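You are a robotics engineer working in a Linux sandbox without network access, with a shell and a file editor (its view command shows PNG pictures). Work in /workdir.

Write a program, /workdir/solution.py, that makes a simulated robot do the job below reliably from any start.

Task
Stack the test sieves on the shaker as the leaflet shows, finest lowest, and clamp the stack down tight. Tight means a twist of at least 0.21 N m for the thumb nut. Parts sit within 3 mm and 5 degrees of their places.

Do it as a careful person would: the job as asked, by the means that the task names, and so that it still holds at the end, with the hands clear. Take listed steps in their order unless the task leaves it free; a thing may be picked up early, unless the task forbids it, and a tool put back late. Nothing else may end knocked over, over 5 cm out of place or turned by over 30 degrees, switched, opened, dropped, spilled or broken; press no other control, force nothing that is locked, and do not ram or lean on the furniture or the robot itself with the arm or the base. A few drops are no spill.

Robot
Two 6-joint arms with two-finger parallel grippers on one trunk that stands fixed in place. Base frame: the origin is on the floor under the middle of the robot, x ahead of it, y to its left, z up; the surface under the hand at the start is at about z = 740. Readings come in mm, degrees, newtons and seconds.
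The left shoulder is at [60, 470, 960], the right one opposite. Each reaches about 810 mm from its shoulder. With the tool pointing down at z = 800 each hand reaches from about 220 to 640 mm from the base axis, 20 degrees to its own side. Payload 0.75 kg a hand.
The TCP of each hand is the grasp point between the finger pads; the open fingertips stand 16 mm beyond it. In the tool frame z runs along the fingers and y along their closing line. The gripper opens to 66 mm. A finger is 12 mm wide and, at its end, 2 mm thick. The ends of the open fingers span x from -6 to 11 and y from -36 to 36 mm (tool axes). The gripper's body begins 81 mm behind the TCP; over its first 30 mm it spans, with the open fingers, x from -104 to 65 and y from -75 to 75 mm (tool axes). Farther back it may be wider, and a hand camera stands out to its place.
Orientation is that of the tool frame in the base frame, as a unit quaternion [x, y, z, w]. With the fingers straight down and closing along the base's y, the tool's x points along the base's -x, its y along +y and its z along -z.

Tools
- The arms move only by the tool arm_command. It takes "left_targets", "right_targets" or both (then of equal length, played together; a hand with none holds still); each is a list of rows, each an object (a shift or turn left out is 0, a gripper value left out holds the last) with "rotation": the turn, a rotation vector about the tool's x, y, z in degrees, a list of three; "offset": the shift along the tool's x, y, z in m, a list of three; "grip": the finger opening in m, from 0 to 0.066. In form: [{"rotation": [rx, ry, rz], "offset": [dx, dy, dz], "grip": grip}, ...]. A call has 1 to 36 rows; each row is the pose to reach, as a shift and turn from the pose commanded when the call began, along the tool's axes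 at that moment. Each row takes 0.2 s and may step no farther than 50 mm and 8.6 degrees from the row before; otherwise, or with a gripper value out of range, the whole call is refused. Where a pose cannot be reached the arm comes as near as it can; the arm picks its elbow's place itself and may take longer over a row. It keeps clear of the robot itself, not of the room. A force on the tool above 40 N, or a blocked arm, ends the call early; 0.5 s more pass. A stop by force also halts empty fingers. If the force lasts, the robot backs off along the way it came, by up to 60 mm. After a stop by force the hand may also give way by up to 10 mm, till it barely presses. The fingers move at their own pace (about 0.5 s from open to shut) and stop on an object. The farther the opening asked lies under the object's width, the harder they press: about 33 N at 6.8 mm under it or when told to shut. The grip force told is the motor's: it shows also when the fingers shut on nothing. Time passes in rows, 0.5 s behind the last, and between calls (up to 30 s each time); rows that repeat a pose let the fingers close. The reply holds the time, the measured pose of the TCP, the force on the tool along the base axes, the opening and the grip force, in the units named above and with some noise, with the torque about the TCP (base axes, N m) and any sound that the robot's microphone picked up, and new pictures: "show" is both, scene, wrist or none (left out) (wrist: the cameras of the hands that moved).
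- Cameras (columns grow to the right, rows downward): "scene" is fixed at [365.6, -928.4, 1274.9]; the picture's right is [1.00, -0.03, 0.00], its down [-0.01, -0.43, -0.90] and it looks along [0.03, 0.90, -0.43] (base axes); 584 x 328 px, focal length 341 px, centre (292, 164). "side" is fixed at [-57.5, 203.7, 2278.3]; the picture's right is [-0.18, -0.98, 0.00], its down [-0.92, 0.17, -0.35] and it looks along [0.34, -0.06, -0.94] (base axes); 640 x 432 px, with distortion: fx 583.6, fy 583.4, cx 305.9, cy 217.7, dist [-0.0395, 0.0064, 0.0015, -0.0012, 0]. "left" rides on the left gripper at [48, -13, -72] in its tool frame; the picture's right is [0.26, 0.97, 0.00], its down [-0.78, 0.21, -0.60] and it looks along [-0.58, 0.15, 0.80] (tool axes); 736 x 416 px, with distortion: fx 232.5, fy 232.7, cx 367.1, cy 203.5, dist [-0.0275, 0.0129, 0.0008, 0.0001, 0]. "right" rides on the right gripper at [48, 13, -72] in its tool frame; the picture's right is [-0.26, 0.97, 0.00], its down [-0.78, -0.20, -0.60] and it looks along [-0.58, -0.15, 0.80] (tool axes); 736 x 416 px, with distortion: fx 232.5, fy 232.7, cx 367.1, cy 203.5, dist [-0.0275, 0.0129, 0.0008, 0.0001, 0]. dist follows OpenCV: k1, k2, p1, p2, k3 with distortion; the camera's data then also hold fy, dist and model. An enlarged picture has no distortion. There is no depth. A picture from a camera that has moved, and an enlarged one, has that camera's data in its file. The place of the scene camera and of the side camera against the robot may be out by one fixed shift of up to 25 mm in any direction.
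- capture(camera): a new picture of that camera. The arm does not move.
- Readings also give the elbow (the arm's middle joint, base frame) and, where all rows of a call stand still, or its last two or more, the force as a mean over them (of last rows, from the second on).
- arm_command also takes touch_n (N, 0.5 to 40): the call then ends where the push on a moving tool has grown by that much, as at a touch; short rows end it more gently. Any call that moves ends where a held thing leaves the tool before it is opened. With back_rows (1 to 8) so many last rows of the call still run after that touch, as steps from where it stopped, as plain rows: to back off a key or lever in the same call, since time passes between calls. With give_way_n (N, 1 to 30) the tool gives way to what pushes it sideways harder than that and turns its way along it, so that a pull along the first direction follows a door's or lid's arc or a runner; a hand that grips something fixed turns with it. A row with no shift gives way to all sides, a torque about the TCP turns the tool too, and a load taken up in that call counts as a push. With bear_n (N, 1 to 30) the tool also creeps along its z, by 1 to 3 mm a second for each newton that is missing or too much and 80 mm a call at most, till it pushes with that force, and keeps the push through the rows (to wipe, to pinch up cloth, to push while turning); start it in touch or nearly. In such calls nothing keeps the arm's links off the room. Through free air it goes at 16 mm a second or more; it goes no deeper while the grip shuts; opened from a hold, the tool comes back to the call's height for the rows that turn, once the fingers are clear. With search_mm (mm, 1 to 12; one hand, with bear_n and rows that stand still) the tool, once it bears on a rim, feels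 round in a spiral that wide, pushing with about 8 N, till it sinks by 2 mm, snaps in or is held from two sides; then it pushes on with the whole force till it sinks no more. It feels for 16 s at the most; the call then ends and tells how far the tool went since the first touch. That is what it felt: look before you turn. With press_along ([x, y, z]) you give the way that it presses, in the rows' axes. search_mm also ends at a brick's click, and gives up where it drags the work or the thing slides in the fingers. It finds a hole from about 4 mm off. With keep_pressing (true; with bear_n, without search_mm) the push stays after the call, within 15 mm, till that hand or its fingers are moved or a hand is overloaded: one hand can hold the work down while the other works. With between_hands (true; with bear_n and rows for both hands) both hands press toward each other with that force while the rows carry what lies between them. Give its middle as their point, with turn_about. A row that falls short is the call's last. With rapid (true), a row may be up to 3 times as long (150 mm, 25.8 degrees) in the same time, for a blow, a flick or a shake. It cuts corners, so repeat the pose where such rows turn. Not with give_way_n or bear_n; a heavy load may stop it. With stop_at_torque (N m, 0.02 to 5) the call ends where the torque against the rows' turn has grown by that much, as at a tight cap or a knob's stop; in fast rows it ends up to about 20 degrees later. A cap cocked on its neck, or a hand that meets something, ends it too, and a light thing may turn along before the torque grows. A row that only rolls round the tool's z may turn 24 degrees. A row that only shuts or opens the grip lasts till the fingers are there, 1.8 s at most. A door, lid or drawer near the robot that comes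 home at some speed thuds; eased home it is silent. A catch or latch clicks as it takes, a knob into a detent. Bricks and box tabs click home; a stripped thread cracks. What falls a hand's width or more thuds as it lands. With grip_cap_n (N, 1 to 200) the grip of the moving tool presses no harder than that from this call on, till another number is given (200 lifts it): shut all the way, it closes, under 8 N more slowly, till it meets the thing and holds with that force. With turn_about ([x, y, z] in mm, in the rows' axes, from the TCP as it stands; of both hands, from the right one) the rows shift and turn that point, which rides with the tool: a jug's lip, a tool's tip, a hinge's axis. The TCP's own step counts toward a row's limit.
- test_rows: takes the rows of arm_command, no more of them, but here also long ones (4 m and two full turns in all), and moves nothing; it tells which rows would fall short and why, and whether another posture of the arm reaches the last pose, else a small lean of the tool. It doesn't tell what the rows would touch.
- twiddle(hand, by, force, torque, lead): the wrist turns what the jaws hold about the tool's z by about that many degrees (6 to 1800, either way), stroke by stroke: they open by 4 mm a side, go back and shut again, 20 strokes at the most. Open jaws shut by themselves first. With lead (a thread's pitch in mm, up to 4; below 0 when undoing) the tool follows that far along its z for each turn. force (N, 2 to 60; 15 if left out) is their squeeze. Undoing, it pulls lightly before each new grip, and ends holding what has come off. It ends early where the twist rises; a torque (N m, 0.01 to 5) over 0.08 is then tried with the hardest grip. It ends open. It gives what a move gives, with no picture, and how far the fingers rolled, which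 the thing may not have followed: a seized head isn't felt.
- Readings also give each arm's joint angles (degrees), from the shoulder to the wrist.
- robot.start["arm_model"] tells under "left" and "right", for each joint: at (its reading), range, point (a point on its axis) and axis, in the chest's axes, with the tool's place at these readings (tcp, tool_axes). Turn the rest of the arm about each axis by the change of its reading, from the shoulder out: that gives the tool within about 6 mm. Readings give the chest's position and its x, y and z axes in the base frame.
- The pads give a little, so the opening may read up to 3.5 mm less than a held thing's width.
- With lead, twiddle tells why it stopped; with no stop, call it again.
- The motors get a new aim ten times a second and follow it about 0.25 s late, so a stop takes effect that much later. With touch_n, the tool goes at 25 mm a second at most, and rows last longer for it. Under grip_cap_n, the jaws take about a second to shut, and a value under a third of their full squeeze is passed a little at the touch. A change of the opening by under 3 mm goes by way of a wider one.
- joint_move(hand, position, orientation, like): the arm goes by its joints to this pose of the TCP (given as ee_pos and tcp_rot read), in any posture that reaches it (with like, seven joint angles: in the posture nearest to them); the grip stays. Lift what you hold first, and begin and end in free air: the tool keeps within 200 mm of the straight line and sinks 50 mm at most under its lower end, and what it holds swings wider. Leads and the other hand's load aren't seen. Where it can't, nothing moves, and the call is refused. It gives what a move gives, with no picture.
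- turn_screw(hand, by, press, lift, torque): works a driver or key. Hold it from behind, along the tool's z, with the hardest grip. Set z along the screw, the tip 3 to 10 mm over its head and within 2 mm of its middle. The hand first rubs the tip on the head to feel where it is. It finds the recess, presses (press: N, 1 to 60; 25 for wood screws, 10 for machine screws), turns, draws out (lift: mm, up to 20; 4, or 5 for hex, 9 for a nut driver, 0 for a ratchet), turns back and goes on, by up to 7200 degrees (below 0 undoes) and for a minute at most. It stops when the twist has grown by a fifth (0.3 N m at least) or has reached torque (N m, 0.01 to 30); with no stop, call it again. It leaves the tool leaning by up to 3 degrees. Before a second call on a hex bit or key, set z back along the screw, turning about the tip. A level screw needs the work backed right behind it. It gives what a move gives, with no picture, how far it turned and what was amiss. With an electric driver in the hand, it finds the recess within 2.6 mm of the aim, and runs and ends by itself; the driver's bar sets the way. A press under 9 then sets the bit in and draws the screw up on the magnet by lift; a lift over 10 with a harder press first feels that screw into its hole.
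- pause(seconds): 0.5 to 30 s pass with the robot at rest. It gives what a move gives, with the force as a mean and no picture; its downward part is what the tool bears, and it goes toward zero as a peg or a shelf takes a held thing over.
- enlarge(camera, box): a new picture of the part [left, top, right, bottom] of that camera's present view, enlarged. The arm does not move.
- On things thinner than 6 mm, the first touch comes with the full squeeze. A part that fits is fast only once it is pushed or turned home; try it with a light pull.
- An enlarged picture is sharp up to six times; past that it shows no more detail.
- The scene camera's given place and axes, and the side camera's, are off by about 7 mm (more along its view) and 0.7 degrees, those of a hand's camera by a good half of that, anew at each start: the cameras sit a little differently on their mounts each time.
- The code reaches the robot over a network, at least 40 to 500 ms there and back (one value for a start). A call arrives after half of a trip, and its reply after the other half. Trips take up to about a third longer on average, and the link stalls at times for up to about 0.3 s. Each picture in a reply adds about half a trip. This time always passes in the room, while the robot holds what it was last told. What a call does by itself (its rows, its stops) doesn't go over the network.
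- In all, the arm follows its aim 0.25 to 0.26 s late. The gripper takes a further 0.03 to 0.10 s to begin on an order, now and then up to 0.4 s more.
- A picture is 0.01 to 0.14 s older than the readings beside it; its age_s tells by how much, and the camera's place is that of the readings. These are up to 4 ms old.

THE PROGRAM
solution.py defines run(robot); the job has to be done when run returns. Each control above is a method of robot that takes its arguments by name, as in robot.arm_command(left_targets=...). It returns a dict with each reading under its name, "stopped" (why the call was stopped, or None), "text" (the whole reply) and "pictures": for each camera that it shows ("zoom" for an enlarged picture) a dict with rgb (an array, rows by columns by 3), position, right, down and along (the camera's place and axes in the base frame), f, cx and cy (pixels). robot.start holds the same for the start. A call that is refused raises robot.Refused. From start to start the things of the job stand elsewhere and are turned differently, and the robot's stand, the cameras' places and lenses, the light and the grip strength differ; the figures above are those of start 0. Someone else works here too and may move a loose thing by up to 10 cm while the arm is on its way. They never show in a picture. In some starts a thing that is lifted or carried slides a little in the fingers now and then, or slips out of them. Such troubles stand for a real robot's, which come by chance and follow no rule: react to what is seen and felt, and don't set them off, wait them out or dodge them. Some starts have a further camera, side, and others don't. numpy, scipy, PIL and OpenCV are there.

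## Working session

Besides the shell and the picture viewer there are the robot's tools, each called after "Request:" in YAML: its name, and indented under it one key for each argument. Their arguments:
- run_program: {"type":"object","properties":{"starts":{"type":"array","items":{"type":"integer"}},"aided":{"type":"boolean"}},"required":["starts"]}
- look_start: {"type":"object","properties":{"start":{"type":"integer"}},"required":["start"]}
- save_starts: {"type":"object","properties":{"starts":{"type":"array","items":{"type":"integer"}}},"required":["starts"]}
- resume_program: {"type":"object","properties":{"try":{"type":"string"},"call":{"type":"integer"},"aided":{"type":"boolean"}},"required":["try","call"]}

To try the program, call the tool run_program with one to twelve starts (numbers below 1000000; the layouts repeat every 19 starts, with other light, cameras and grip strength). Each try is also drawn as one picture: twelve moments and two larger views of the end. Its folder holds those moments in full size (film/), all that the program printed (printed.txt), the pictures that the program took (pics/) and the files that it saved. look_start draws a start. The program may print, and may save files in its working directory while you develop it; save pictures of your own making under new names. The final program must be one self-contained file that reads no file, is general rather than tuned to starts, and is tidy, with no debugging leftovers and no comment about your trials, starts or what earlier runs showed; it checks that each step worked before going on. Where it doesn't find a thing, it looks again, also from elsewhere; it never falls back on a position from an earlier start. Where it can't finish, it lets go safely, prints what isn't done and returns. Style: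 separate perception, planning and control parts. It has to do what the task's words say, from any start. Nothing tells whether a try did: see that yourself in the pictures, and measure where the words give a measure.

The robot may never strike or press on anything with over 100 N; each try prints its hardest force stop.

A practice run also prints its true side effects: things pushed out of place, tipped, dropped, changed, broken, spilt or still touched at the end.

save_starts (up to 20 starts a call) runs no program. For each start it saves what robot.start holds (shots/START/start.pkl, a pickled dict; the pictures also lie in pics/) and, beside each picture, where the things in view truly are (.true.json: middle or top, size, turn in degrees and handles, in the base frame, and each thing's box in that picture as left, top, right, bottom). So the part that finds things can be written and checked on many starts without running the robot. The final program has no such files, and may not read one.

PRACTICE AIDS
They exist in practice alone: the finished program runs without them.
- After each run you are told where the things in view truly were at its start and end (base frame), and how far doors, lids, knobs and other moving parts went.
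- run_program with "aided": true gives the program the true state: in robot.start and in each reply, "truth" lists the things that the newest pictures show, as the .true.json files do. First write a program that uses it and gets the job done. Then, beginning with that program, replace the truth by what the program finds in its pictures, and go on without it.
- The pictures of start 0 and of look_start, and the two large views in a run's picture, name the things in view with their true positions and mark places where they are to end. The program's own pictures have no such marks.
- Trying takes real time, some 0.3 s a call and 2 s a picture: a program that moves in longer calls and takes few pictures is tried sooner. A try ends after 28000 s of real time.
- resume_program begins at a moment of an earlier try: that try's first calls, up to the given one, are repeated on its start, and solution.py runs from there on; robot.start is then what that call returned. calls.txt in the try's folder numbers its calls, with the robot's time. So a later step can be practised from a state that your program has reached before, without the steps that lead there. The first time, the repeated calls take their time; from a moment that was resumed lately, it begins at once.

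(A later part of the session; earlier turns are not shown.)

Request:
run_program:
  starts: [1,2,3]
  aided: true

```text
start 1: the program ran to its end; ended at 631 s after 320 calls; force stops 0; side effects: none; picture: runs/013_start1/film.png
truly, at the start (base frame, mm): catch pan middle [561.0, 424.0, 752.0], turned -82.0 degrees; test sieve middle [433.0, -159.0, 752.0], turned -3.0 degrees; test sieve middle [402.0, 238.0, 752.0], turned -73.0 degrees; test sieve middle [536.0, -298.0, 752.0], turned -116.0 degrees; test sieve middle [589.0, 242.0, 752.0], turned 178.0 degrees; test sieve middle [331.0, -304.0, 752.0], turned -87.0 degrees; test sieve middle [419.0, 382.0, 752.0], turned 171.0 degrees; test sieve middle [639.0, -103.0, 752.0], turned 55.0 degrees; sieve cover middle [459.0, 537.0, 753.0], turned 42.0 degrees; clamp yoke middle [464.0, -491.0, 747.0], turned -19.0 degrees; thumb nut middle [372.0, -10.0, 749.0], turned -112.0 degrees; thumb nut middle [348.0, 107.0, 749.0], turned -180.0 degrees
truly, at the end (base frame, mm): catch pan middle [491.0, 40.0, 798.0], turned -2.0 degrees; test sieve middle [491.0, 39.0, 816.0], turned -84.0 degrees; test sieve middle [492.0, 39.0, 834.0], turned 90.0 degrees; test sieve middle [492.0, 38.0, 852.0], turned 84.0 degrees; test sieve middle [493.0, 38.0, 870.0], turned 90.0 degrees; test sieve middle [494.0, 38.0, 888.0], turned -13.0 degrees; test sieve middle [494.0, 38.0, 906.0], turned -88.0 degrees; test sieve middle [639.0, -103.0, 752.0], turned 55.0 degrees; sieve cover middle [459.0, 537.0, 753.0], turned 42.0 degrees; clamp yoke middle [464.0, -491.0, 747.0], turned -19.0 degrees; thumb nut middle [372.0, -10.0, 749.0], turned -112.0 degrees; thumb nut middle [348.0,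 107.0, 749.0], turned -180.0 degrees; sieve leaflet middle [778.0, 285.0, 873.0], turned -94.0 degrees
no way to bring the black to its place
move = self.planner.move(body, seat, endings)
  File "solution.py", line 1519, in <lambda>
    old = getattr(cls, name); setattr(cls, name, lambda self, *a, **k: f(old, self, *a, **k))
                                                                       ~^^^^^^^^^^^^^^^^^^^^
  File "solution.py", line 1545, in _
    t = time.process_time(); m = old(self, body, *a); g = m.grip
                                 ~~~^^^^^^^^^^^^^^^^
  File "solution.py", line 990, in move
    raise Trouble(f"no way to bring the {body.name} to its place")
<run_path>.Trouble: no way to bring the black to its place

start 2: the program ran to its end; ended at 145 s after 70 calls; force stops 0; side effects: none; picture: runs/013_start2/film.png
truly, at the start (base frame, mm): catch pan middle [529.0, 547.0, 752.0], turned -15.0 degrees; test sieve middle [345.0, 2.0, 752.0], turned -102.0 degrees; test sieve middle [447.0, 427.0, 752.0], turned 150.0 degrees; test sieve middle [556.0, -125.0, 752.0], turned -99.0 degrees; test sieve middle [589.0, 408.0, 752.0], turned 153.0 degrees; test sieve middle [352.0, -109.0, 752.0], turned -99.0 degrees; test sieve middle [405.0, 563.0, 752.0], turned 121.0 degrees; test sieve middle [463.0, -1.0, 752.0], turned 2.0 degrees; sieve cover middle [578.0, 681.0, 753.0], turned 101.0 degrees; clamp yoke middle [413.0, -275.0, 747.0], turned 69.0 degrees; thumb nut middle [315.0, 209.0, 749.0], turned 157.0 degrees; thumb nut middle [307.0, 304.0, 749.0], turned 69.0 degrees
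truly, at the end (base frame, mm): catch pan middle [491.0, 189.0, 798.0], turned -108.0 degrees; test sieve middle [491.0, 189.0, 816.0], turned -72.0 degrees; test sieve middle [366.0, 461.0, 752.0], turned 149.0 degrees; test sieve middle [556.0, -125.0, 752.0], turned -99.0 degrees; test sieve middle [589.0, 408.0, 752.0], turned 153.0 degrees; test sieve middle [352.0, -109.0, 752.0], turned -99.0 degrees; test sieve middle [405.0, 563.0, 752.0], turned 121.0 degrees; test sieve middle [463.0, -1.0, 752.0], turned 2.0 degrees; sieve cover middle [578.0, 681.0, 753.0], turned 101.0 degrees; clamp yoke middle [413.0, -275.0, 747.0], turned 69.0 degrees; thumb nut middle [315.0, 209.0, 749.0], turned 157.0 degrees; thumb nut middle [307.0, 304.0, 749.0], turned 69.0 degrees; sieve leaflet middle [805.0, 507.0, 873.0], turned -93.0 degrees
the blue is not where it was
solution.py", line 1519, in <lambda>
    old = getattr(cls, name); setattr(cls, name, lambda self, *a, **k: f(old, self, *a, **k))
                                                                       ~^^^^^^^^^^^^^^^^^^^^
  File "solution.py", line 1558, in _h
    return old(self, *a, **k)
  File "solution.py", line 1372, in pick
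    self.find_again(self.eyes.on(arm.hand, body), body)
    ~~~~~~~~~~~~~~~^^^^^^^^^^^^^^^^^^^^^^^^^^^^^^^^^^^^
  File "solution.py", line 1348, in find_again
    raise Trouble(f"the {body.name} is not where it was")
<run_path>.Trouble: the blue is not where it was

start 3: the program ran to its end; ended at 170 s after 103 calls; force stops 0; side effects: none; picture: runs/013_start3/film.png
truly, at the start (base frame, mm): catch pan middle [501.0, 372.0, 752.0], turned 35.0 degrees; test sieve middle [379.0, -148.0, 752.0], turned 30.0 degrees; test sieve middle [349.0, 175.0, 752.0], turned 37.0 degrees; test sieve middle [698.0, -174.0, 752.0], turned -161.0 degrees; test sieve middle [607.0, 190.0, 752.0], turned -119.0 degrees; test sieve middle [413.0, -315.0, 752.0], turned -46.0 degrees; test sieve middle [340.0, 414.0, 752.0], turned -72.0 degrees; test sieve middle [536.0, -167.0, 752.0], turned 149.0 degrees; sieve cover middle [462.0, 505.0, 753.0], turned 129.0 degrees; clamp yoke middle [588.0, -385.0, 747.0], turned 24.0 degrees; thumb nut middle [331.0, -47.0, 749.0], turned 71.0 degrees; thumb nut middle [354.0, 50.0, 749.0], turned 173.0 degrees
truly, at the end (base frame, mm): catch pan middle [491.0, 40.0, 798.0], turned 141.0 degrees; test sieve middle [491.0, 40.0, 816.0], turned 89.0 degrees; test sieve middle [490.0, 39.0, 834.0], turned 91.0 degrees; test sieve middle [698.0, -174.0, 752.0], turned -161.0 degrees; test sieve middle [607.0, 190.0, 752.0], turned -119.0 degrees; test sieve middle [413.0, -315.0, 752.0], turned -46.0 degrees; test sieve middle [340.0, 414.0, 752.0], turned -72.0 degrees; test sieve middle [536.0, -167.0, 752.0], turned 149.0 degrees; sieve cover middle [462.0, 505.0, 753.0], turned 129.0 degrees; clamp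 yoke middle [588.0, -385.0, 747.0], turned 24.0 degrees; thumb nut middle [331.0, -47.0, 749.0], turned 71.0 degrees; thumb nut middle [354.0, 50.0, 749.0], turned 173.0 degrees; sieve leaflet middle [801.0, 252.0, 873.0], turned -99.0 degrees
no way to bring the green to its place
move = self.planner.move(body, seat, endings)
  File "solution.py", line 1519, in <lambda>
    old = getattr(cls, name); setattr(cls, name, lambda self, *a, **k: f(old, self, *a, **k))
                                                                       ~^^^^^^^^^^^^^^^^^^^^
  File "solution.py", line 1545, in _
    t = time.process_time(); m = old(self, body, *a); g = m.grip
                                 ~~~^^^^^^^^^^^^^^^^
  File "solution.py", line 990, in move
    raise Trouble(f"no way to bring the {body.name} to its place")
<run_path>.Trouble: no way to bring the green to its place
```

```bash
cd /workdir/runs/013_start1 && awk '/stack pan/{f=1} f' log.txt | grep -v "look \|park\|  pick\|  set_down" | cut -c1-170 | sed -n '1,175p'
```

```text
[16 35s]  stack pan
[16 35s] MOVE pan  left twist -90 lean -10 spin 120 turn 75 cost 2.1 None 0.5s
[19 43s]     track pan OK sup 0.89 sh 0.65 sc 0.70 [-0.14 -0.53  0.28 -0.06  0.11 -0.01]
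[21 48s]   dock [  0.92   0.18 -26.85   0.06   0.19  -0.48] -> [-1.61 -1.75 -0.24  0.05 -0.04  0.22]
[22 48s]     track pan OK sup 0.89 sh 0.64 sc 0.67 [-0.41  0.26  0.34  0.04  0.16  0.03]
[24 52s]   dock [-1.68 -1.12  0.01 -0.04  0.15  0.31] -> [-0.12 -0.69 -1.01 -0.2   0.07  0.29]
[25 55s]   sink 18.0 [ 0.36  0.25  1.12 -0.04 -0.15 -0.15] F [-0.9   0.    1.5   0.02  0.07 -0.07] w 20.3
[28 58s]     track pan OK sup 0.87 sh 0.54 sc 0.59 [ 0.69  0.75 -0.11  1.92  0.83  0.03]
[28 58s]  insert left 
[30 67s]     track pan OK sup 0.82 sh 0.53 sc 0.57 [ 0.16  0.16  0.03  0.06  0.39 -0.  ]
[30 67s]     track shaker OK sup 1.00 sh 0.07 sc 0.77 [ 1.51 -0.5  -0.   -0.09 -0.19  0.47]
[32 71s]   dock [  0.59  -0.49 -13.7    0.05  -0.47   0.36] -> [ 0.26 -2.1   0.35  0.07  0.28 -0.05]
[33 71s]     track pan OK sup 0.83 sh 0.53 sc 0.61 [-0.01  0.15  0.32  0.1   0.38 -0.  ]
[33 71s]     track shaker OK sup 0.88 sh 0.09 sc 0.76 [-0.09  0.65 -0.27 -0.06  0.06  0.12]
[35 76s]   dock [-1.32 -1.03 -2.83  0.07  0.35 -0.02] -> [ 1.81 -0.64  0.84  0.07 -0.06 -0.08]
[37 79s]   dock [ 1.81 -0.64  0.84  0.07 -0.06 -0.08] -> [-0.92 -0.63 -0.94  0.18  0.13  0.15]
[39 82s]   dock [-0.92 -0.63 -0.94  0.18  0.13  0.15] -> [-0.57  1.47  0.57  0.19  0.14  0.14]
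[41 86s]   dock [-0.57  1.47  0.57  0.19  0.14  0.14] -> [ 0.82  0.47 -0.53  0.19  0.14  0.15]
[43 89s]   dock [ 0.82  0.47 -0.53  0.19  0.14  0.15] -> [ 0.24 -0.86  0.48 -0.04  0.03  0.14]
[44 89s]     track pan OK sup 0.83 sh 0.53 sc 0.62 [-0.    0.1   0.18  0.04  0.23 -0.  ]
[44 89s]     track shaker OK sup 0.89 sh 0.07 sc 0.83 [ 0.16 -0.01  0.32 -0.01 -0.04  0.11]
[46 94s]   dock [-0.95 -0.35  1.13  0.03  0.08  0.13] -> [ 1.91 -1.43  0.5   0.26 -0.06  0.05]
[48 97s]   dock [ 1.91 -1.43  0.5   0.26 -0.06  0.05] -> [-0.63  0.91 -0.48  0.17  0.03 -0.01]
[50 100s]   dock [-0.63  0.91 -0.48  0.17  0.03 -0.01] -> [ 1.17 -1.97  1.2   0.03 -0.16  0.03]
[52 104s]   dock [ 1.17 -1.97  1.2   0.03 -0.16  0.03] -> [-2.58  1.71 -1.92  0.37  0.31 -0.03]
[54 107s]   dock [-2.58  1.71 -1.92  0.37  0.31 -0.03] -> [ 1.06 -0.31 -0.16  0.33  0.05  0.02]
[55 107s]     track pan OK sup 0.88 sh 0.53 sc 0.62 [ 0.54 -0.17 -0.06  0.22  0.76 -0.  ]
[55 107s]     track shaker OK sup 0.85 sh 0.07 sc 0.78 [ 0.19  0.24 -0.21  0.01  0.01  0.06]
[57 111s]   dock [-0.71  0.17 -0.31  0.84 -0.12  0.06] -> [ 1.35 -0.48  0.13 -0.03 -0.22  0.15]
[59 115s]   dock [ 1.35 -0.48  0.13 -0.03 -0.22  0.15] -> [ 0.04  0.01  1.38 -0.1  -0.31  0.21]
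[61 119s]   dock [ 0.04  0.01  1.38 -0.1  -0.31  0.21] -> [ 0.15  0.08 -1.01  0.04 -0.12  0.2 ]
[62 121s]   sink 11.5 [ 0.59  1.21 -3.48 -0.09  0.07  0.12] F [-0.2   1.8   6.3   0.12  0.14  0.  ] w 1.9
[62 121s]  release pan [-1.45  0.38  1.48  0.06 -0.04 -0.32]
[65 124s]     track pan OK sup 0.91 sh 0.61 sc 0.63 [ 0.27 -0.38  0.76  1.47 -1.67 -0.  ]
[65 124s]  rests True [ 0.24 -0.2   0.56  1.16 -1.43  0.  ]
[65 124s]  stack purple
[65 124s] MOVE purple label right twist -90 lean 28 spin 222 turn -86 cost 4.4 None 0.0s
[68 136s]     track purple OK sup 0.98 sh 1.00 sc 0.72 [ 0.43  2.95 -1.94  0.17  0.76  0.17]
[70 141s]   dock [ -4.1    2.17 -29.44  -0.49   0.31   0.25] -> [ 0.6  -1.2  -0.41 -0.21  0.25 -0.58]
[71 141s]     track purple OK sup 0.96 sh 0.81 sc 0.72 [ 0.18 -0.17 -0.15  0.05  0.08  0.04]
[73 145s]   dock [ 1.7  -1.19 -0.06 -0.14  0.31 -0.54] -> [-0.54 -0.87 -0.28 -0.11 -0.07 -0.39]
[74 148s]   sink 17.3 [-0.08  1.3   0.55  0.04  0.02  0.  ] F [ 0.4  -0.1   3.3  -0.09  0.09  0.04] w 19.6
[77 151s]     track purple OK sup 0.97 sh 0.54 sc 0.69 [-0.63 -0.21  0.18 -0.59 -0.81 -0.02]
[77 151s]  insert right 
[79 157s]     track purple OK sup 0.94 sh 0.54 sc 0.76 [ 0.13  0.31 -0.07 -3.05  0.87  0.  ]
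[79 157s]     track shaker OK sup 0.88 sh 0.18 sc 0.62 [ 0.91  0.85 -1.13 -0.03  0.09 -0.2 ]
[79 157s]     track pan OK sup 0.91 sh 0.54 sc 0.61 [ 0.1   0.39 -0.04 -0.07  0.04 -0.04]
[81 161s]   dock [  0.68   0.84 -15.1    3.01  -0.89  -0.01] -> [ 2.2  -0.22  2.49  0.24 -0.24 -0.44]
[82 161s]     track purple OK sup 0.95 sh 0.55 sc 0.75 [-0.04 -0.01 -0.22 -0.07  0.24  0.  ]
[82 161s]     track shaker OK sup 0.84 sh 0.18 sc 0.62 [ 0.28  0.1  -0.41 -0.08  0.11 -0.01]
[82 161s]     track pan OK sup 0.86 sh 0.46 sc 0.61 [-0.29  0.24 -0.02  0.05 -0.03 -0.02]
[84 165s]   dock [ 2.92 -0.36 -0.34  0.13 -0.35 -0.38] -> [-0.74  0.11 -0.52  0.16 -0.35 -0.25]
[86 169s]   dock [-0.74  0.11 -0.52  0.16 -0.35 -0.25] -> [ 0.49 -0.59 -0.71  0.09 -0.27 -0.13]
[88 172s]   dock [ 0.49 -0.59 -0.71  0.09 -0.27 -0.13] -> [-0.52  1.28  0.56  0.12 -0.41  0.01]
[90 176s]   dock [-0.52  1.28  0.56  0.12 -0.41  0.01] -> [ 0.06  0.43  0.28 -0.01 -0.3  -0.14]
[91 176s]     track purple OK sup 0.94 sh 0.56 sc 0.73 [-0.19  0.28 -0.67 -2.5   2.09 -0.  ]
[91 176s]     track shaker OK sup 0.86 sh 0.18 sc 0.63 [ 0.52  0.47 -0.01  0.    0.04  0.03]
[91 176s]     track pan OK sup 0.88 sh 0.47 sc 0.64 [-0.2   0.27  0.11  0.03  0.02 -0.04]
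[93 180s]   dock [ 1.52  1.34  0.33  2.31 -2.26 -0.05] -> [-0.25 -0.1   0.75  0.03 -0.11 -0.26]
[94 180s]     track purple OK sup 0.99 sh 0.56 sc 0.78 [ 0.29  0.02 -0.2  -0.28 -0.08 -0.  ]
[94 180s]     track shaker OK sup 0.98 sh 0.18 sc 0.63 [-0.16 -0.1   0.04 -0.02  0.1  -0.06]
[94 180s]     track pan OK sup 0.90 sh 0.49 sc 0.64 [ 0.05  0.24 -0.03 -0.01 -0.02 -0.02]
[96 184s]   dock [-0.82  0.2   0.68  0.26 -0.1  -0.24] -> [-0.32 -1.25 -0.29  0.22 -0.05 -0.19]
[98 188s]   dock [-0.32 -1.25 -0.29  0.22 -0.05 -0.19] -> [ 0.32  1.09  0.75  0.59 -0.19  0.01]
[100 191s]   dock [ 0.32  1.09  0.75  0.59 -0.19  0.01] -> [-0.72 -0.54 -0.9   0.32 -0.28 -0.17]
[102 194s]   dock [-0.72 -0.54 -0.9   0.32 -0.28 -0.17] -> [ 0.45 -0.64 -0.04  0.2  -0.29 -0.23]
[104 198s]   dock [ 0.45 -0.64 -0.04  0.2  -0.29 -0.23] -> [ 0.34  0.31 -0.62  0.39 -0.27 -0.04]
[105 200s]   sink 11.1 [-0.31 -0.53 -1.59 -0.26  0.06 -0.07] F [ 0.6   3.6   4.4  -0.07  0.1  -0.07] w 1.0
[105 200s]  release purple [ 0.06  0.27 -0.41 -0.12  0.21  0.11]
[108 203s]     track purple OK sup 0.95 sh 0.98 sc 0.72 [ 0.13  0.45 -0.22  0.01 -0.16  0.01]
[108 203s]  rests True [ 0.08  0.28 -0.18  0.   -0.15 -0.  ]
[108 203s]  stack blue
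[108 203s] MOVE blue label left twist -90 lean 0 spin 377 turn 163 cost 2.1 None 0.1s
[111 214s]     track blue OK sup 0.99 sh 0.73 sc 0.69 [-1.02  1.64 -0.27  0.23 -0.05  0.04]
[113 219s]   dock [ -3.18  -0.66 -28.82   0.17   0.09  -0.06] -> [ 0.76  0.34  0.68 -0.18  0.03 -0.3 ]
[114 219s]     track blue OK sup 0.96 sh 0.66 sc 0.71 [-0.33  0.57 -0.13 -0.07 -0.05  0.05]
[115 222s]   sink 15.9 [-0.16  2.27 -1.46  0.07  0.08 -0.15] F [ 1.3  -0.1   2.7   0.09  0.06 -0.08] w 19.7
[118 224s]     track blue OK sup 0.98 sh 0.57 sc 0.76 [-0.79 -1.6   0.4  -0.06 -0.01  0.02]
[118 224s]  insert left 
[121 234s]     track blue OK sup 0.98 sh 0.57 sc 0.79 [ 0.03 -0.04  0.1  -0.07 -0.07 -0.  ]
[121 234s]     track shaker OK sup 0.96 sh 0.08 sc 0.81 [ 0.15  0.07 -0.02  0.02 -0.03  0.06]
[121 234s]     track pan OK sup 0.91 sh 0.14 sc 0.59 [ 0.01  0.09 -0.03  0.    0.11  0.03]
[121 234s]     track purple FAIL sup 0.68 sh 0.14 sc 0.42 [-0.4   0.01 -0.03  0.01 -0.15  0.02]
[123 239s]   dock [ -0.22   2.23 -13.72  -0.24  -0.06   0.06] -> [-1.05 -2.8   0.28  0.09 -0.27 -0.03]
[124 239s]     track blue OK sup 0.98 sh 0.57 sc 0.80 [ 0.    0.    0.01  0.04 -0.04 -0.  ]
[124 239s]     track shaker OK sup 0.91 sh 0.08 sc 0.78 [-0.07 -0.11 -0.16  0.01 -0.02  0.03]
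[124 239s]     track pan OK sup 0.81 sh 0.13 sc 0.51 [-0.44  0.07 -0.08 -0.04 -0.17 -0.03]
[124 239s]     track purple OK sup 0.80 sh 0.30 sc 0.51 [ 0.02 -0.55 -0.1   0.24 -0.01 -0.05]
[126 243s]   dock [-2.2  -2.61 -2.02  0.27 -0.27 -0.04] -> [ 2.2  -0.03 -0.16  0.4  -0.36 -0.11]
[128 247s]   dock [ 2.2  -0.03 -0.16  0.4  -0.36 -0.11] -> [-0.19 -0.67  3.16  0.39 -0.53 -0.2 ]
[130 251s]   dock [-0.19 -0.67  3.16  0.39 -0.53 -0.2 ] -> [ 0.08  0.1  -1.89  0.46 -0.28 -0.14]
[132 254s]   dock [ 0.08  0.1  -1.89  0.46 -0.28 -0.14] -> [-0.35  0.23 -1.13  0.54 -0.2  -0.21]
[133 254s]     track blue OK sup 0.99 sh 0.57 sc 0.80 [-0.01  0.   -0.01 -0.02  0.    0.  ]
[133 254s]     track shaker OK sup 0.95 sh 0.07 sc 0.85 [ 0.21  0.19  0.04  0.02 -0.02  0.01]
[133 254s]     track pan OK sup 0.83 sh 0.14 sc 0.55 [-0.18 -0.23  0.23  0.04  0.   -0.02]
[133 254s]     track purple OK sup 0.74 sh 0.16 sc 0.47 [ 0.23  0.1   0.03 -0.05  0.09  0.01]
[135 259s]   dock [-1.32  0.74 -0.68  0.45 -0.1  -0.17] -> [ 0.74 -0.88 -0.14  0.58 -0.23 -0.1 ]
[137 263s]   dock [ 0.74 -0.88 -0.14  0.58 -0.23 -0.1 ] -> [ 1.3  -0.15  0.9   0.34 -0.47 -0.05]
[139 267s]   dock [ 1.3  -0.15  0.9   0.34 -0.47 -0.05] -> [ 1.13 -0.6   1.37  0.   -0.63  0.09]
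[141 271s]   dock [ 1.13 -0.6   1.37  0.   -0.63  0.09] -> [-2.35  1.39 -2.61  0.73 -0.23 -0.09]
[143 275s]   dock [-2.35  1.39 -2.61  0.73 -0.23 -0.09] -> [ 0.59 -0.41  0.33  0.41 -0.39 -0.12]
[144 275s]     track blue OK sup 0.99 sh 0.57 sc 0.80 [-0.   -0.    0.01  0.   -0.02 -0.  ]
[144 275s]     track shaker OK sup 0.95 sh 0.08 sc 0.81 [-0.24 -0.13  0.05 -0.02  0.02  0.03]
[144 275s]     track pan OK sup 0.91 sh 0.14 sc 0.65 [-0.18 -0.19  0.21  0.04  0.01 -0.01]
[144 275s]     track purple OK sup 0.84 sh 0.14 sc 0.53 [-0.03  0.06  0.02  0.01 -0.03 -0.  ]
[145 277s]   sink 9.7 [ 1.34  0.36 -1.66  0.14 -0.08  0.05] F [-2.    2.3   4.3   0.18 -0.04 -0.06] w 0.6
[145 277s]  release blue [ 1.03  0.01 -0.34  0.4  -0.38  0.07]
[148 280s]     track blue OK sup 0.93 sh 0.70 sc 0.72 [-0.47  0.35 -0.15 -0.03  0.08 -0.01]
[148 280s]  rests True [-0.38  0.3  -0.12 -0.02  0.09 -0.  ]
[148 280s]  stack green
[151 290s]     track green OK sup 0.93 sh 0.93 sc 0.68 [-0.12  0.42  0.91  0.03 -0.09  0.01]
[151 290s] MOVE green label right twist -90 lean 0 spin 485 turn 115 cost 2.5 [316.41  42.71] 1.3s
[153 295s]     track green OK sup 0.97 sh 0.80 sc 0.61 [-0.31 -0.08  0.02 -0.23 -0.06  0.  ]
[155 299s]   dock [  0.54  -0.44 -25.82   0.36  -0.05  -0.19] -> [ 0.97 -1.36 -1.86 -0.34 -0.17  0.21]
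[156 299s]     track green OK sup 0.91 sh 0.73 sc 0.56 [-0.03  0.27  0.46 -0.14 -0.02 -0.02]
[158 303s]   dock [ 1.4  -1.49 -1.83 -0.34 -0.14  0.15] -> [-0.84 -0.58 -0.37 -0.5   0.01  0.07]
[159 306s]   sink 17.4 [ 1.19  2.04  1.9   0.23 -0.4   0.01] F [-2.8   0.2   2.3  -0.09  0.09 -0.05] w 20.2
[162 309s]     track green OK sup 0.92 sh 0.55 sc 0.65 [ 0.41  1.69 -0.17  0.1  -0.23 -0.02]
[164 316s]     track green OK sup 0.98 sh 0.55 sc 0.70 [-0.34 -0.42 -0.61  1.76 -1.15  0.  ]
[166 320s]   dock [ -0.27   0.99 -14.2    1.32   1.69  -0.1 ] -> [ 1.82 -0.61 -0.36 -0.06 -0.36 -0.01]
[167 322s]   sink 10.9 [-0.56 -0.02 -1.95 -0.11  0.04  0.01] F [-3.6  -5.7   5.3  -0.11 -0.04 -0.05] w 0.4
[167 322s]  release green [ 0.    0.   -0.55 -0.32  0.17  0.  ]
[170 325s]     track green OK sup 0.90 sh 0.78 sc 0.61 [ 0.16 -0.79  0.12 -0.04  0.25 -0.09]
[170 325s]  rests True [ 0.21 -0.52  0.01 -0.    0.01  0.01]
[170 325s] MOVE green label left twist -90 lean -10 spin 105 turn 90 cost 1.6 None 0.1s
[173 336s]     track green OK sup 0.96 sh 0.68 sc 0.63 [ 1.98 -0.98  0.76 -0.33  0.03  0.01]
[175 341s]   dock [ -1.46  -2.17 -28.71   0.11   0.39  -0.12] -> [-1.74 -0.1   0.27  0.16 -0.01  0.01]
[176 341s]     track green OK sup 0.94 sh 0.65 sc 0.67 [ 0.29 -0.64  0.12  0.14 -0.02 -0.03]
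[178 345s]   dock [-1.7   0.16  0.35  0.16  0.16  0.07] -> [ 0.73 -0.36  1.03 -0.02 -0.19  0.12]
[179 348s]   sink 16.0 [ 0.17  0.45 -0.17  0.01  0.06 -0.28] F [ 0.8  -0.7   3.5   0.1   0.    0.02] w 19.5
[182 350s]     track green OK sup 0.90 sh 0.55 sc 0.69 [-0.64 -1.98  0.82  0.3  -1.28 -0.04]
[182 350s]  insert left 
[184 356s]     track green OK sup 0.98 sh 0.55 sc 0.74 [ 0.28  0.29  0.17 -0.72  0.56  0.  ]
[184 356s]     track shaker OK sup 0.93 sh 0.05 sc 0.86 [ 0.44  0.5  -0.17  0.11 -0.08 -0.  ]
[184 356s]     track purple FAIL sup 0.00 sh 0.00 sc -inf [ 0. -0.  0.  0.  0.  0.]
[184 356s]     track blue FAIL sup 0.00 sh 0.01 sc -inf [ 0. -0. -0.  0.  0.  0.]
[186 360s]   dock [ -1.15   0.36 -13.24   0.52  -0.44   0.26] -> [-1.27 -1.58 -1.14  0.03 -0.18 -0.33]
[187 360s]     track green OK sup 0.95 sh 0.55 sc 0.73 [-0.14  0.11  0.27 -0.48 -0.01 -0.  ]
[187 360s]     track shaker OK sup 0.94 sh 0.06 sc 0.83 [ 0.21 -0.11 -0.08 -0.   -0.02  0.02]
[187 360s]     track purple FAIL sup 0.00 sh 0.05 sc -inf [-0.  0.  0.  0.  0. -0.]
[187 360s]     track blue FAIL sup 0.71 sh 0.08 sc 0.47 [-0.12 -0.27  0.08  0.06 -0.04  0.02]
[189 365s]   dock [-2.51 -0.9  -4.31  0.2  -0.01 -0.36] -> [ 2.06 -0.7   1.88  0.36  0.17 -0.18]
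[191 368s]   dock [ 2.06 -0.7   1.88  0.36  0.17 -0.18] -> [-0.11  0.39 -0.86  0.52  0.2  -0.15]
[192 368s]     track green OK sup 0.93 sh 0.55 sc 0.74 [-0.16 -0.45 -0.16  0.96 -0.54  0.  ]
[192 368s]     track shaker OK sup 0.94 sh 0.06 sc 0.83 [-0.04  0.09  0.14  0.01 -0.01  0.02]
[192 368s]     track purple FAIL sup 0.00 sh 0.00 sc -inf [ 0.  0.  0. -0. -0. -0.]
[192 368s]     track blue FAIL sup 0.00 sh 0.02 sc -inf [ 0.  0.  0. -0.  0.  0.]
[194 373s]   dock [-1.69  1.17 -0.85 -0.51  0.81 -0.2 ] -> [ 2.36  0.2   0.42  0.3  -0.61 -0.12]
[196 377s]   dock [ 2.36  0.2   0.42  0.3  -0.61 -0.12] -> [-0.27 -0.49 -0.01  0.36 -0.53 -0.3 ]
[198 380s]   dock [-0.27 -0.49 -0.01  0.36 -0.53 -0.3 ] -> [-0.44 -0.67 -0.66  0.43 -0.43 -0.15]
[200 384s]   dock [-0.44 -0.67 -0.66  0.43 -0.43 -0.15] -> [ 0.47  0.18 -0.4   0.36 -0.52 -0.31]
[201 386s]   sink 10.9 [-0.63  0.84 -1.39  0.02 -0.01 -0.03] F [ 4.1  -4.1   5.9   0.21  0.06 -0.02] w 1.2
[201 386s]  release green [ 0.38 -0.87 -0.61 -0.37  0.54  0.34]
[204 389s]     track green OK sup 0.95 sh 0.66 sc 0.72 [ 1.74 -0.78  0.31 -1.75  0.29 -0.04]
[204 389s]  rests True [ 1.05 -0.59  0.22 -1.69  0.18 -0.01]
[204 389s]  stack yellow
[204 389s] MOVE yellow label left twist -90 lean -10 spin 268 turn -87 cost 2.1 None 0.1s
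[207 404s]     track yellow OK sup 0.98 sh 0.66 sc 0.80 [ 0.6  -0.31 -0.2  -0.02 -0.12 -0.1 ]
[209 408s]   dock [ -2.38   0.37 -28.64  -0.16  -0.09  -0.37] -> [ 1.95 -2.    1.17  0.09 -0.08  0.22]
[210 408s]     track yellow OK sup 0.97 sh 0.65 sc 0.75 [-0.07 -0.    0.04 -0.06 -0.03 -0.01]
[212 413s]   dock [ 0.13 -2.97  1.42 -0.07 -0.03  0.25] -> [ 1.78 -0.08  0.71  0.24  0.14  0.  ]
[214 417s]   dock [ 1.78 -0.08  0.71  0.24  0.14  0.  ] -> [-0.22  1.01  0.26  0.31  0.13  0.33]
[215 420s]   sink 16.7 [ 0.93 -0.19 -0.77 -0.09 -0.12  0.07] F [-1.1   0.9   3.7  -0.01  0.1  -0.02] w 20.2
[218 422s]     track yellow OK sup 0.97 sh 0.57 sc 0.79 [-0.48  2.09  0.14 -0.09 -0.54  0.02]
[218 422s]  insert left 
[221 436s]     track yellow OK sup 0.98 sh 0.57 sc 0.81 [ 0.06  0.51 -0.66 -2.73  0.27  0.  ]
[221 436s]     track shaker OK sup 0.93 sh 0.05 sc 0.82 [-0.05  0.01  0.05 -0.    0.01  0.03]
[221 436s]     track blue FAIL sup 0.00 sh 0.00 sc -inf [ 0.  0.  0. -0. -0.  0.]
[221 436s]     track green FAIL sup 0.00 sh 0.00 sc -inf [ 0.  0.  0. -0.  0.  0.]
[223 440s]   dock [  0.58   0.76 -14.15   2.67  -0.3    0.07] -> [-2.39 -3.11  1.83 -0.19  0.12 -0.05]
[224 440s]     track yellow OK sup 0.99 sh 0.57 sc 0.83 [-0.04  0.01 -0.09 -0.27 -0.11  0.  ]
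[224 440s]     track shaker OK sup 0.95 sh 0.07 sc 0.76 [ 0.05 -0.86 -0.03 -0.11 -0.01 -0.  ]
[224 440s]     track blue FAIL sup 0.00 sh 0.01 sc -inf [-0.81 -1.26  0.03  0.07 -0.25  0.02]
[224 440s]     track green OK sup 0.85 sh 0.24 sc 0.63 [ 0.28 -0.37  0.29 -0.02  0.08 -0.02]
[226 445s]   dock [-3.35 -2.91 -0.57 -0.06  0.41 -0.11] -> [ 1.45 -0.49  0.48 -0.08  0.2  -0.16]
```

```bash
cd /workdir && wc -l src/*.py dev/*.py && cat src/a_base.py src/b_models.py
```

```text
  117 src/a_base.py
  213 src/b_models.py
  136 src/c_belief.py
  153 src/d_vision.py
  220 src/e_scene.py
  245 src/f_plan.py
  187 src/g_control.py
  208 src/h_job.py
   36 dev/base.py
    5 dev/build.py
   20 dev/e1.py
   25 dev/e2.py
   29 dev/e3.py
   14 dev/e4.py
   19 dev/kin0.py
   29 dev/lib.py
  105 dev/off.py
    6 dev/ov.py
   13 dev/snap.py
   98 dev/spy.py
   26 dev/x1.py
   16 dev/x2.py
   18 dev/x3.py
 1938 total
"""Stacks the test sieves on the shaker and clamps the stack down.

Parts: geometry, models, perception, planning, control and the job itself.
Lengths are in mm, angles in radians, poses are 4 x 4 matrices. A part's frame
lies in the middle of its top face, with z up.
"""
import itertools
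import math

import cv2
import numpy as np
from numpy.linalg import inv, norm
from scipy.ndimage import gaussian_filter1d, maximum_filter
from scipy.optimize import linear_sum_assignment
from scipy.spatial.transform import Rotation

DEG = math.pi / 180
TABLE_Z = 740.0
HANDS = ("left", "right")


class Trouble(Exception):
    """A step did not work out and may be tried again."""


# ---------------------------------------------------------------- geometry

def shift(x=0.0, y=0.0, z=0.0):
    pose = np.eye(4)
    pose[:3, 3] = x, y, z
    return pose


def turn_y(angle):
    c, s = math.cos(angle), math.sin(angle)
    return np.array([[c, 0, s, 0], [0, 1, 0, 0], [-s, 0, c, 0], [0, 0, 0, 1.0]])


def turn_z(angle):
    c, s = math.cos(angle), math.sin(angle)
    return np.array([[c, -s, 0, 0], [s, c, 0, 0], [0, 0, 1, 0], [0, 0, 0, 1.0]])


def to_pose(step):
    """The pose given by a shift and a rotation vector."""
    pose = shift(*step[:3])
    pose[:3, :3] = cv2.Rodrigues(np.array(step[3:], float))[0]
    return pose


def to_step(pose):
    return np.r_[pose[:3, 3], Rotation.from_matrix(pose[:3, :3]).as_rotvec()]


def carry(pose, points):
    return points @ pose[:3, :3].T + pose[:3, 3]


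def adjoint(pose):
    """Takes a small motion in the axes of pose to the axes that pose is given in."""
    out = np.zeros((6, 6))
    out[:3, :3] = out[3:, 3:] = pose[:3, :3]
    out[:3, 3:] = np.cross(pose[:3, 3], pose[:3, :3].T).T
    return out


def blend(a, b, share):
    return a @ to_pose(share * to_step(inv(a) @ b))


def wrap(angle, period=2 * math.pi):
    return (angle + period / 2) % period - period / 2


def heading(pose):
    return math.atan2(pose[1, 0], pose[0, 0])


def tilt(pose):
    return math.acos(np.clip(pose[2, 2], -1, 1))


def upright(x, y, z, yaw=0.0):
    return shift(x, y, z) @ turn_z(yaw)


def tool_down(yaw, lean=0.0):
    """Fingers down. The camera is on the side opposite to yaw; lean lowers that side."""
    return turn_z(yaw) @ turn_y(math.pi - lean)


# Convex solids are arrays of planes: outward normal and offset.

def block(low, high):
    return np.r_[np.c_[np.eye(3), -np.array(high, float)], np.c_[-np.eye(3), low]]


def prism(radius, low, high, y=0.0, sides=20):
    a = np.arange(sides) * 2 * math.pi / sides
    walls = np.c_[np.cos(a), np.sin(a), 0 * a, -radius * math.cos(math.pi / sides) - y * np.sin(a)]
    return np.r_[walls, [[0, 0, 1, -high], [0, 0, -1, low]]]


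def distance_to(solid, points):
    return (points @ solid[:, :3].T + solid[:, 3]).max(1)


def hidden_by(solid, points, eye, margin):
    """Which points the solid, grown by margin, hides from the eye."""
    a = points @ solid[:, :3].T + solid[:, 3] - margin
    b = solid[:, :3] @ eye + solid[:, 3] - margin
    t = a / np.where(abs(a - b) < 1e-9, 1e-9, a - b)
    enter = np.where(a > 0, np.where(b > 0, 2, t), 0).max(1)
    leave = np.where((a <= 0) & (b > 0), t, 1).min(1)
    return enter < leave


# ------------------------------------------------------------------ models
# An edge is an array of rows: a point and the edge's direction there. A part's shape gives its
# edges and solids, the angle after which it looks the same (period, 0 if round), how far a fit of
# it is trusted (doubt), how it is gripped, and how deep it sinks into its seat (entry).

def circle(radius, z, count, x=0.0, y=0.0):
    a = (np.arange(count) + 0.5) * 2 * math.pi / count
    c, s = np.cos(a), np.sin(a)
    return np.c_[x + radius * c, y + radius * s, z + 0 * a, -s, c, 0 * a]


def line(a, b, count):
    a, b = np.array(a, float), np.array(b, float)
    share = (np.arange(count)[:, None] + 0.5) / count
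    return np.c_[a + share * (b - a), np.tile((b - a) / norm(b - a), (count, 1))]


def outline(half_x, half_y, z, spacing):
    corners = [(half_x, half_y, z), (-half_x, half_y, z), (-half_x, -half_y, z), (half_x, -half_y, z)]
    return np.vstack([line(corners[i - 1], corners[i], max(3, int(math.dist(corners[i - 1], corners[i]) / spacing)))
                      for i in range(4)])


def facing(edge, eye):
    """The part of an anticlockwise edge whose wall faces the eye."""
    sight = eye - edge[:, :3]
    return edge[sight[:, 0] * edge[:, 4] - sight[:, 1] * edge[:, 3] > 0.05 * norm(sight, axis=1)]


def seen_into(edge, eye, radius):
    """The part of a sunken edge that shows through the round opening at z = 0."""
    share = -edge[:, 2:3] / (eye[2] - edge[:, 2:3])
    return edge[norm(edge[:, :2] + share * (eye[:2] - edge[:, :2]), axis=1) < radius]


def not_behind(solids, edge, eye):
    for solid in solids:
        edge = edge[~hidden_by(solid, edge[:, :3], eye, -0.5)]
    return edge


def flanks(radius, low, high, count, eye, y=0.0):
    """The two outlines of an upright cylinder."""
    reach = math.hypot(eye[0], eye[1] - y)
    if reach < radius + 0.25 * abs(eye[2] - high):
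        return np.zeros((0, 6))
    a = math.atan2(eye[1] - y, eye[0]) + np.array([-1, 1]) * math.acos(radius / reach)
    return np.vstack([line((u, v, low), (u, v, high), count)
                      for u, v in zip(radius * np.cos(a), y + radius * np.sin(a))])


def chamfered(radius, size, count, eye, outward=1):
    """The top edge of a wall, outside (1) or inside (-1), where its chamfer shows."""
    low, high = circle(radius, -size, count), circle(radius - outward * size, 0, count)
    normal = np.c_[outward * low[:, :2] / radius, np.ones(count)]
    return np.where((((eye - low[:, :3]) * normal).sum(1) > 0)[:, None], low, high)


class Sieve:
    radius, bore, pitch, height = 38.5, 36.0, 18.0, 24.0
    floor, label = (32.8, -16.0), 22 * DEG
    period, doubt = 0.0, 0.15
    solids = [prism(radius, -pitch, 0)]
    stencil = np.r_[circle(radius, 0, 120), circle(bore, 0, 120)]
    pinch, width, opening, entry = (37.25, 0, -6.0), 2.5, 20.0, 6.0
    twists, leans = (-math.pi / 2, math.pi / 2), (0, 7, 14, 21, 28, 35, -10, -20)

    def edges(self, eye):
        return np.vstack([chamfered(self.radius, 0.45, 64, eye), chamfered(self.bore, 0.45, 64, eye, -1),
                          seen_into(circle(*self.floor, 40), eye, self.bore - 0.7),
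                          facing(circle(self.radius, -self.pitch, 48), eye),
                          flanks(self.radius, -self.pitch + 2, -2, 4, eye)])


class Pan(Sieve):
    floor = (35.9, -15.2)


class Cover:
    radius, knob, pitch, height = 38.5, 12.0, 21.0, 27.0
    disc = -18.0
    period, doubt = 0.0, 0.2
    solids = [prism(radius, -pitch, disc), prism(knob, disc, 0)]
    stencil = np.r_[circle(radius, disc, 240)]
    pinch, width, opening, entry = (0, 0, -8.0), 24.0, 44.0, 6.0
    twists, leans = (0,), (0, 8, 16, 24, 30, 36)

    def edges(self, eye):
        return np.vstack([not_behind(self.solids[1:], circle(self.radius, self.disc, 72), eye), circle(self.knob, 0, 36),
                          facing(circle(self.radius, -self.pitch, 48), eye),
                          facing(circle(self.knob, self.disc, 24), eye),
                          flanks(self.knob, self.disc + 1, -1, 7, eye)])


class Yoke:
    radius, half_width, height, pitch, span, hole = 95.0, 12.0, 14.0, 14.0, 78.0, 4.9
    period, doubt = math.pi, 0.2
    solids = [block((-radius, -half_width, -height), (radius, half_width, 0))]
    stencil = np.r_[outline(radius, half_width, 0, 3), outline(radius, half_width, 0, 0.7)[:34],
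                    -outline(radius, half_width, 0, 0.7)[:34]]
    pinch, width, opening, entry = (0, 0, -5.5), 24.0, 44.0, 26.0
    twists, leans = (0,), (0, 8, 16, 24, 30, 35, 40)

    def edges(self, eye):
        return np.vstack([outline(self.radius, self.half_width, 0, 3.5),
                          facing(outline(self.radius, self.half_width, -self.height, 6), eye),
                          circle(self.hole, 0, 16, self.span), circle(self.hole, 0, 16, -self.span)])


class Nut:
    radius, height, hole = 16.0, 18.0, 4.2
    period, doubt = 0.0, 0.2
    solids = [prism(radius - 0.5, -height, 0)]
    stencil = np.r_[circle(radius - 0.5, 0, 60), circle(hole, 0, 16)]
    pinch, width, opening, entry = (0, 0, -7.0), 32.0, 50.0, 0.0
    twists, leans = (0,), (0, 8, 16, 24, 30, 35, 40)

    def edges(self, eye):
        return np.vstack([chamfered(self.radius - 0.4, 0.9, 48, eye), circle(self.hole, 0, 24),
                          facing(circle(self.radius - 0.4, 0.9 - self.height, 36), eye),
                          flanks(self.radius - 0.1, 2 - self.height, -2, 8, eye)])


class Shaker:
    """Its frame lies in the middle of the deck."""
    radius, height, deck = 110.0, 45.5, (49.5, 94.6)
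    ring, span, post, shoulder, stud, tip = 6.5, 78.0, 7.5, 172.0, 4.0, 198.0
    period, doubt = math.pi, 0.25
    solids = [block((-72, -107, -height), (72, 107, -2)),
              prism(post, 0, shoulder, span, 10), prism(post, 0, shoulder, -span, 10),
              prism(stud, shoulder, tip, span, 10), prism(stud, shoulder, tip, -span, 10)]
    stencil = np.r_[outline(*deck, 0, 3), circle(36, ring, 60), circle(40, ring, 60)]

    def edges(self, eye):
        flat = np.r_[outline(*self.deck, 0, 7), circle(36, self.ring, 32), circle(40, self.ring, 32)]
        found = [not_behind(self.solids[1:], flat, eye)]
        for y in (-self.span, self.span):
            found += [flanks(self.post, 6, self.shoulder - 2, 22, eye, y), circle(self.post - 0.2, self.shoulder, 14, 0, y),
                      flanks(self.stud - 0.3, self.shoulder + 4, self.tip - 2, 6, eye, y)]
        return np.vstack(found)


class Fingers:
    """The two fingers in the tool frame."""
    tip, near, far, thickness = 14.0, 8.2, -1.7, 2.09
    middle = (near + far) / 2
    period, doubt = 2 * math.pi, 0.1

    def __init__(self, opening):
        self.half = opening / 2 - 0.08
        self.solids = []
        for side in (-1, 1):
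            planes = np.array([[0, 0, 1, -self.tip], [0, 0, -1, -81], [0, -side, 0, self.half],
                               [0, side, 0.47, -self.half - self.thickness - 0.47 * self.tip],
                               [1, 0, 0.23, -self.near - 0.23 * self.tip], [-1, 0, 0.38, self.far - 0.38 * self.tip]])
            self.solids.append(planes / norm(planes[:, :3], axis=1)[:, None])

    def edges(self, eye):
        found = []
        for side in (-1, 1):
            near, far = np.array([[self.near, side * self.half, self.tip], [self.far, side * self.half, self.tip]])
            ridge = near + (0, side * self.thickness, 0)
            outer, inner = np.array([[0.203, side * 0.442, -1], [-0.351, side * 0.099, -1]])
            found += [line(near - (1, 0, 0), far + (1, 0, 0), 8), line(ridge + 1.5 * outer, ridge + 38 * outer, 20),
                      line(far + 1.5 * inner, far + 42 * inner, 20)]
        return np.vstack(found)


class Chain:
    """Kinematics of one arm: waist, shoulder, elbow, forearm roll, wrist pitch and hand roll."""
    LOW = np.array([-120, -80, 12, -100, 12, -171]) * DEG
    HIGH = np.array([120, 79, 150, 100, 124, 171]) * DEG
    SIGN = np.array([-1, 1, 1, -1, 1, -1])

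    def __init__(self, model, chest):
        points = np.array(model["point"])
        self.shoulder = points[1] + chest
        self.upper, self.fore = math.dist(points[1], points[3]), math.dist(points[3], points[5])
        self.hand = math.dist(points[5], model["tcp"])

    def frames(self, q):
        """The frame behind each joint, and the tool's."""
        out = [shift(*self.shoulder) @ turn_z(-q[0])]
        for link in (turn_y(q[1]), shift(z=self.upper) @ turn_y(q[2]), shift(z=self.fore) @ turn_z(-q[3]),
                     turn_y(q[4]), turn_z(-q[5]), shift(z=self.hand)):
            out.append(out[-1] @ link)
        return np.array(out)

    def tool(self, q):
        return self.frames(q)[-1]

    def twists(self, frames):
        """How each joint moves the tool, one column a joint."""
        axes = frames[range(6), :3, [2, 1, 1, 2, 1, 2]] * self.SIGN[:, None]
        return np.c_[np.cross(frames[:6, :3, 3], axes), axes].T

    def joints(self, pose):
        """The elbow-up posture for a pose; out of reach, the arm is stretched toward it."""
        x, y, z = pose[:3, 3] - self.hand * pose[:3, 2] - self.shoulder
        cosine = (x * x + y * y + z * z - self.upper ** 2 - self.fore ** 2) / (2 * self.upper * self.fore)
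        elbow = math.acos(max(-1, min(1, cosine)))
        waist = -math.atan2(y, x)
        shoulder = math.atan2(math.hypot(x, y), z) - math.atan2(self.fore * math.sin(elbow),
                                                                self.upper + self.fore * math.cos(elbow))
        r = (turn_z(-waist) @ turn_y(shoulder + elbow))[:3, :3].T @ pose[:3, :3]
        return np.array([waist, shoulder, elbow, -math.atan2(r[1, 2], r[0, 2]),
                         math.acos(max(-1, min(1, r[2, 2]))), -math.atan2(r[2, 1], -r[2, 0])])

    def room(self, q):
        """The angle left to the nearest limit."""
        return min((q - self.LOW).min(), (self.HIGH - q).min())
```

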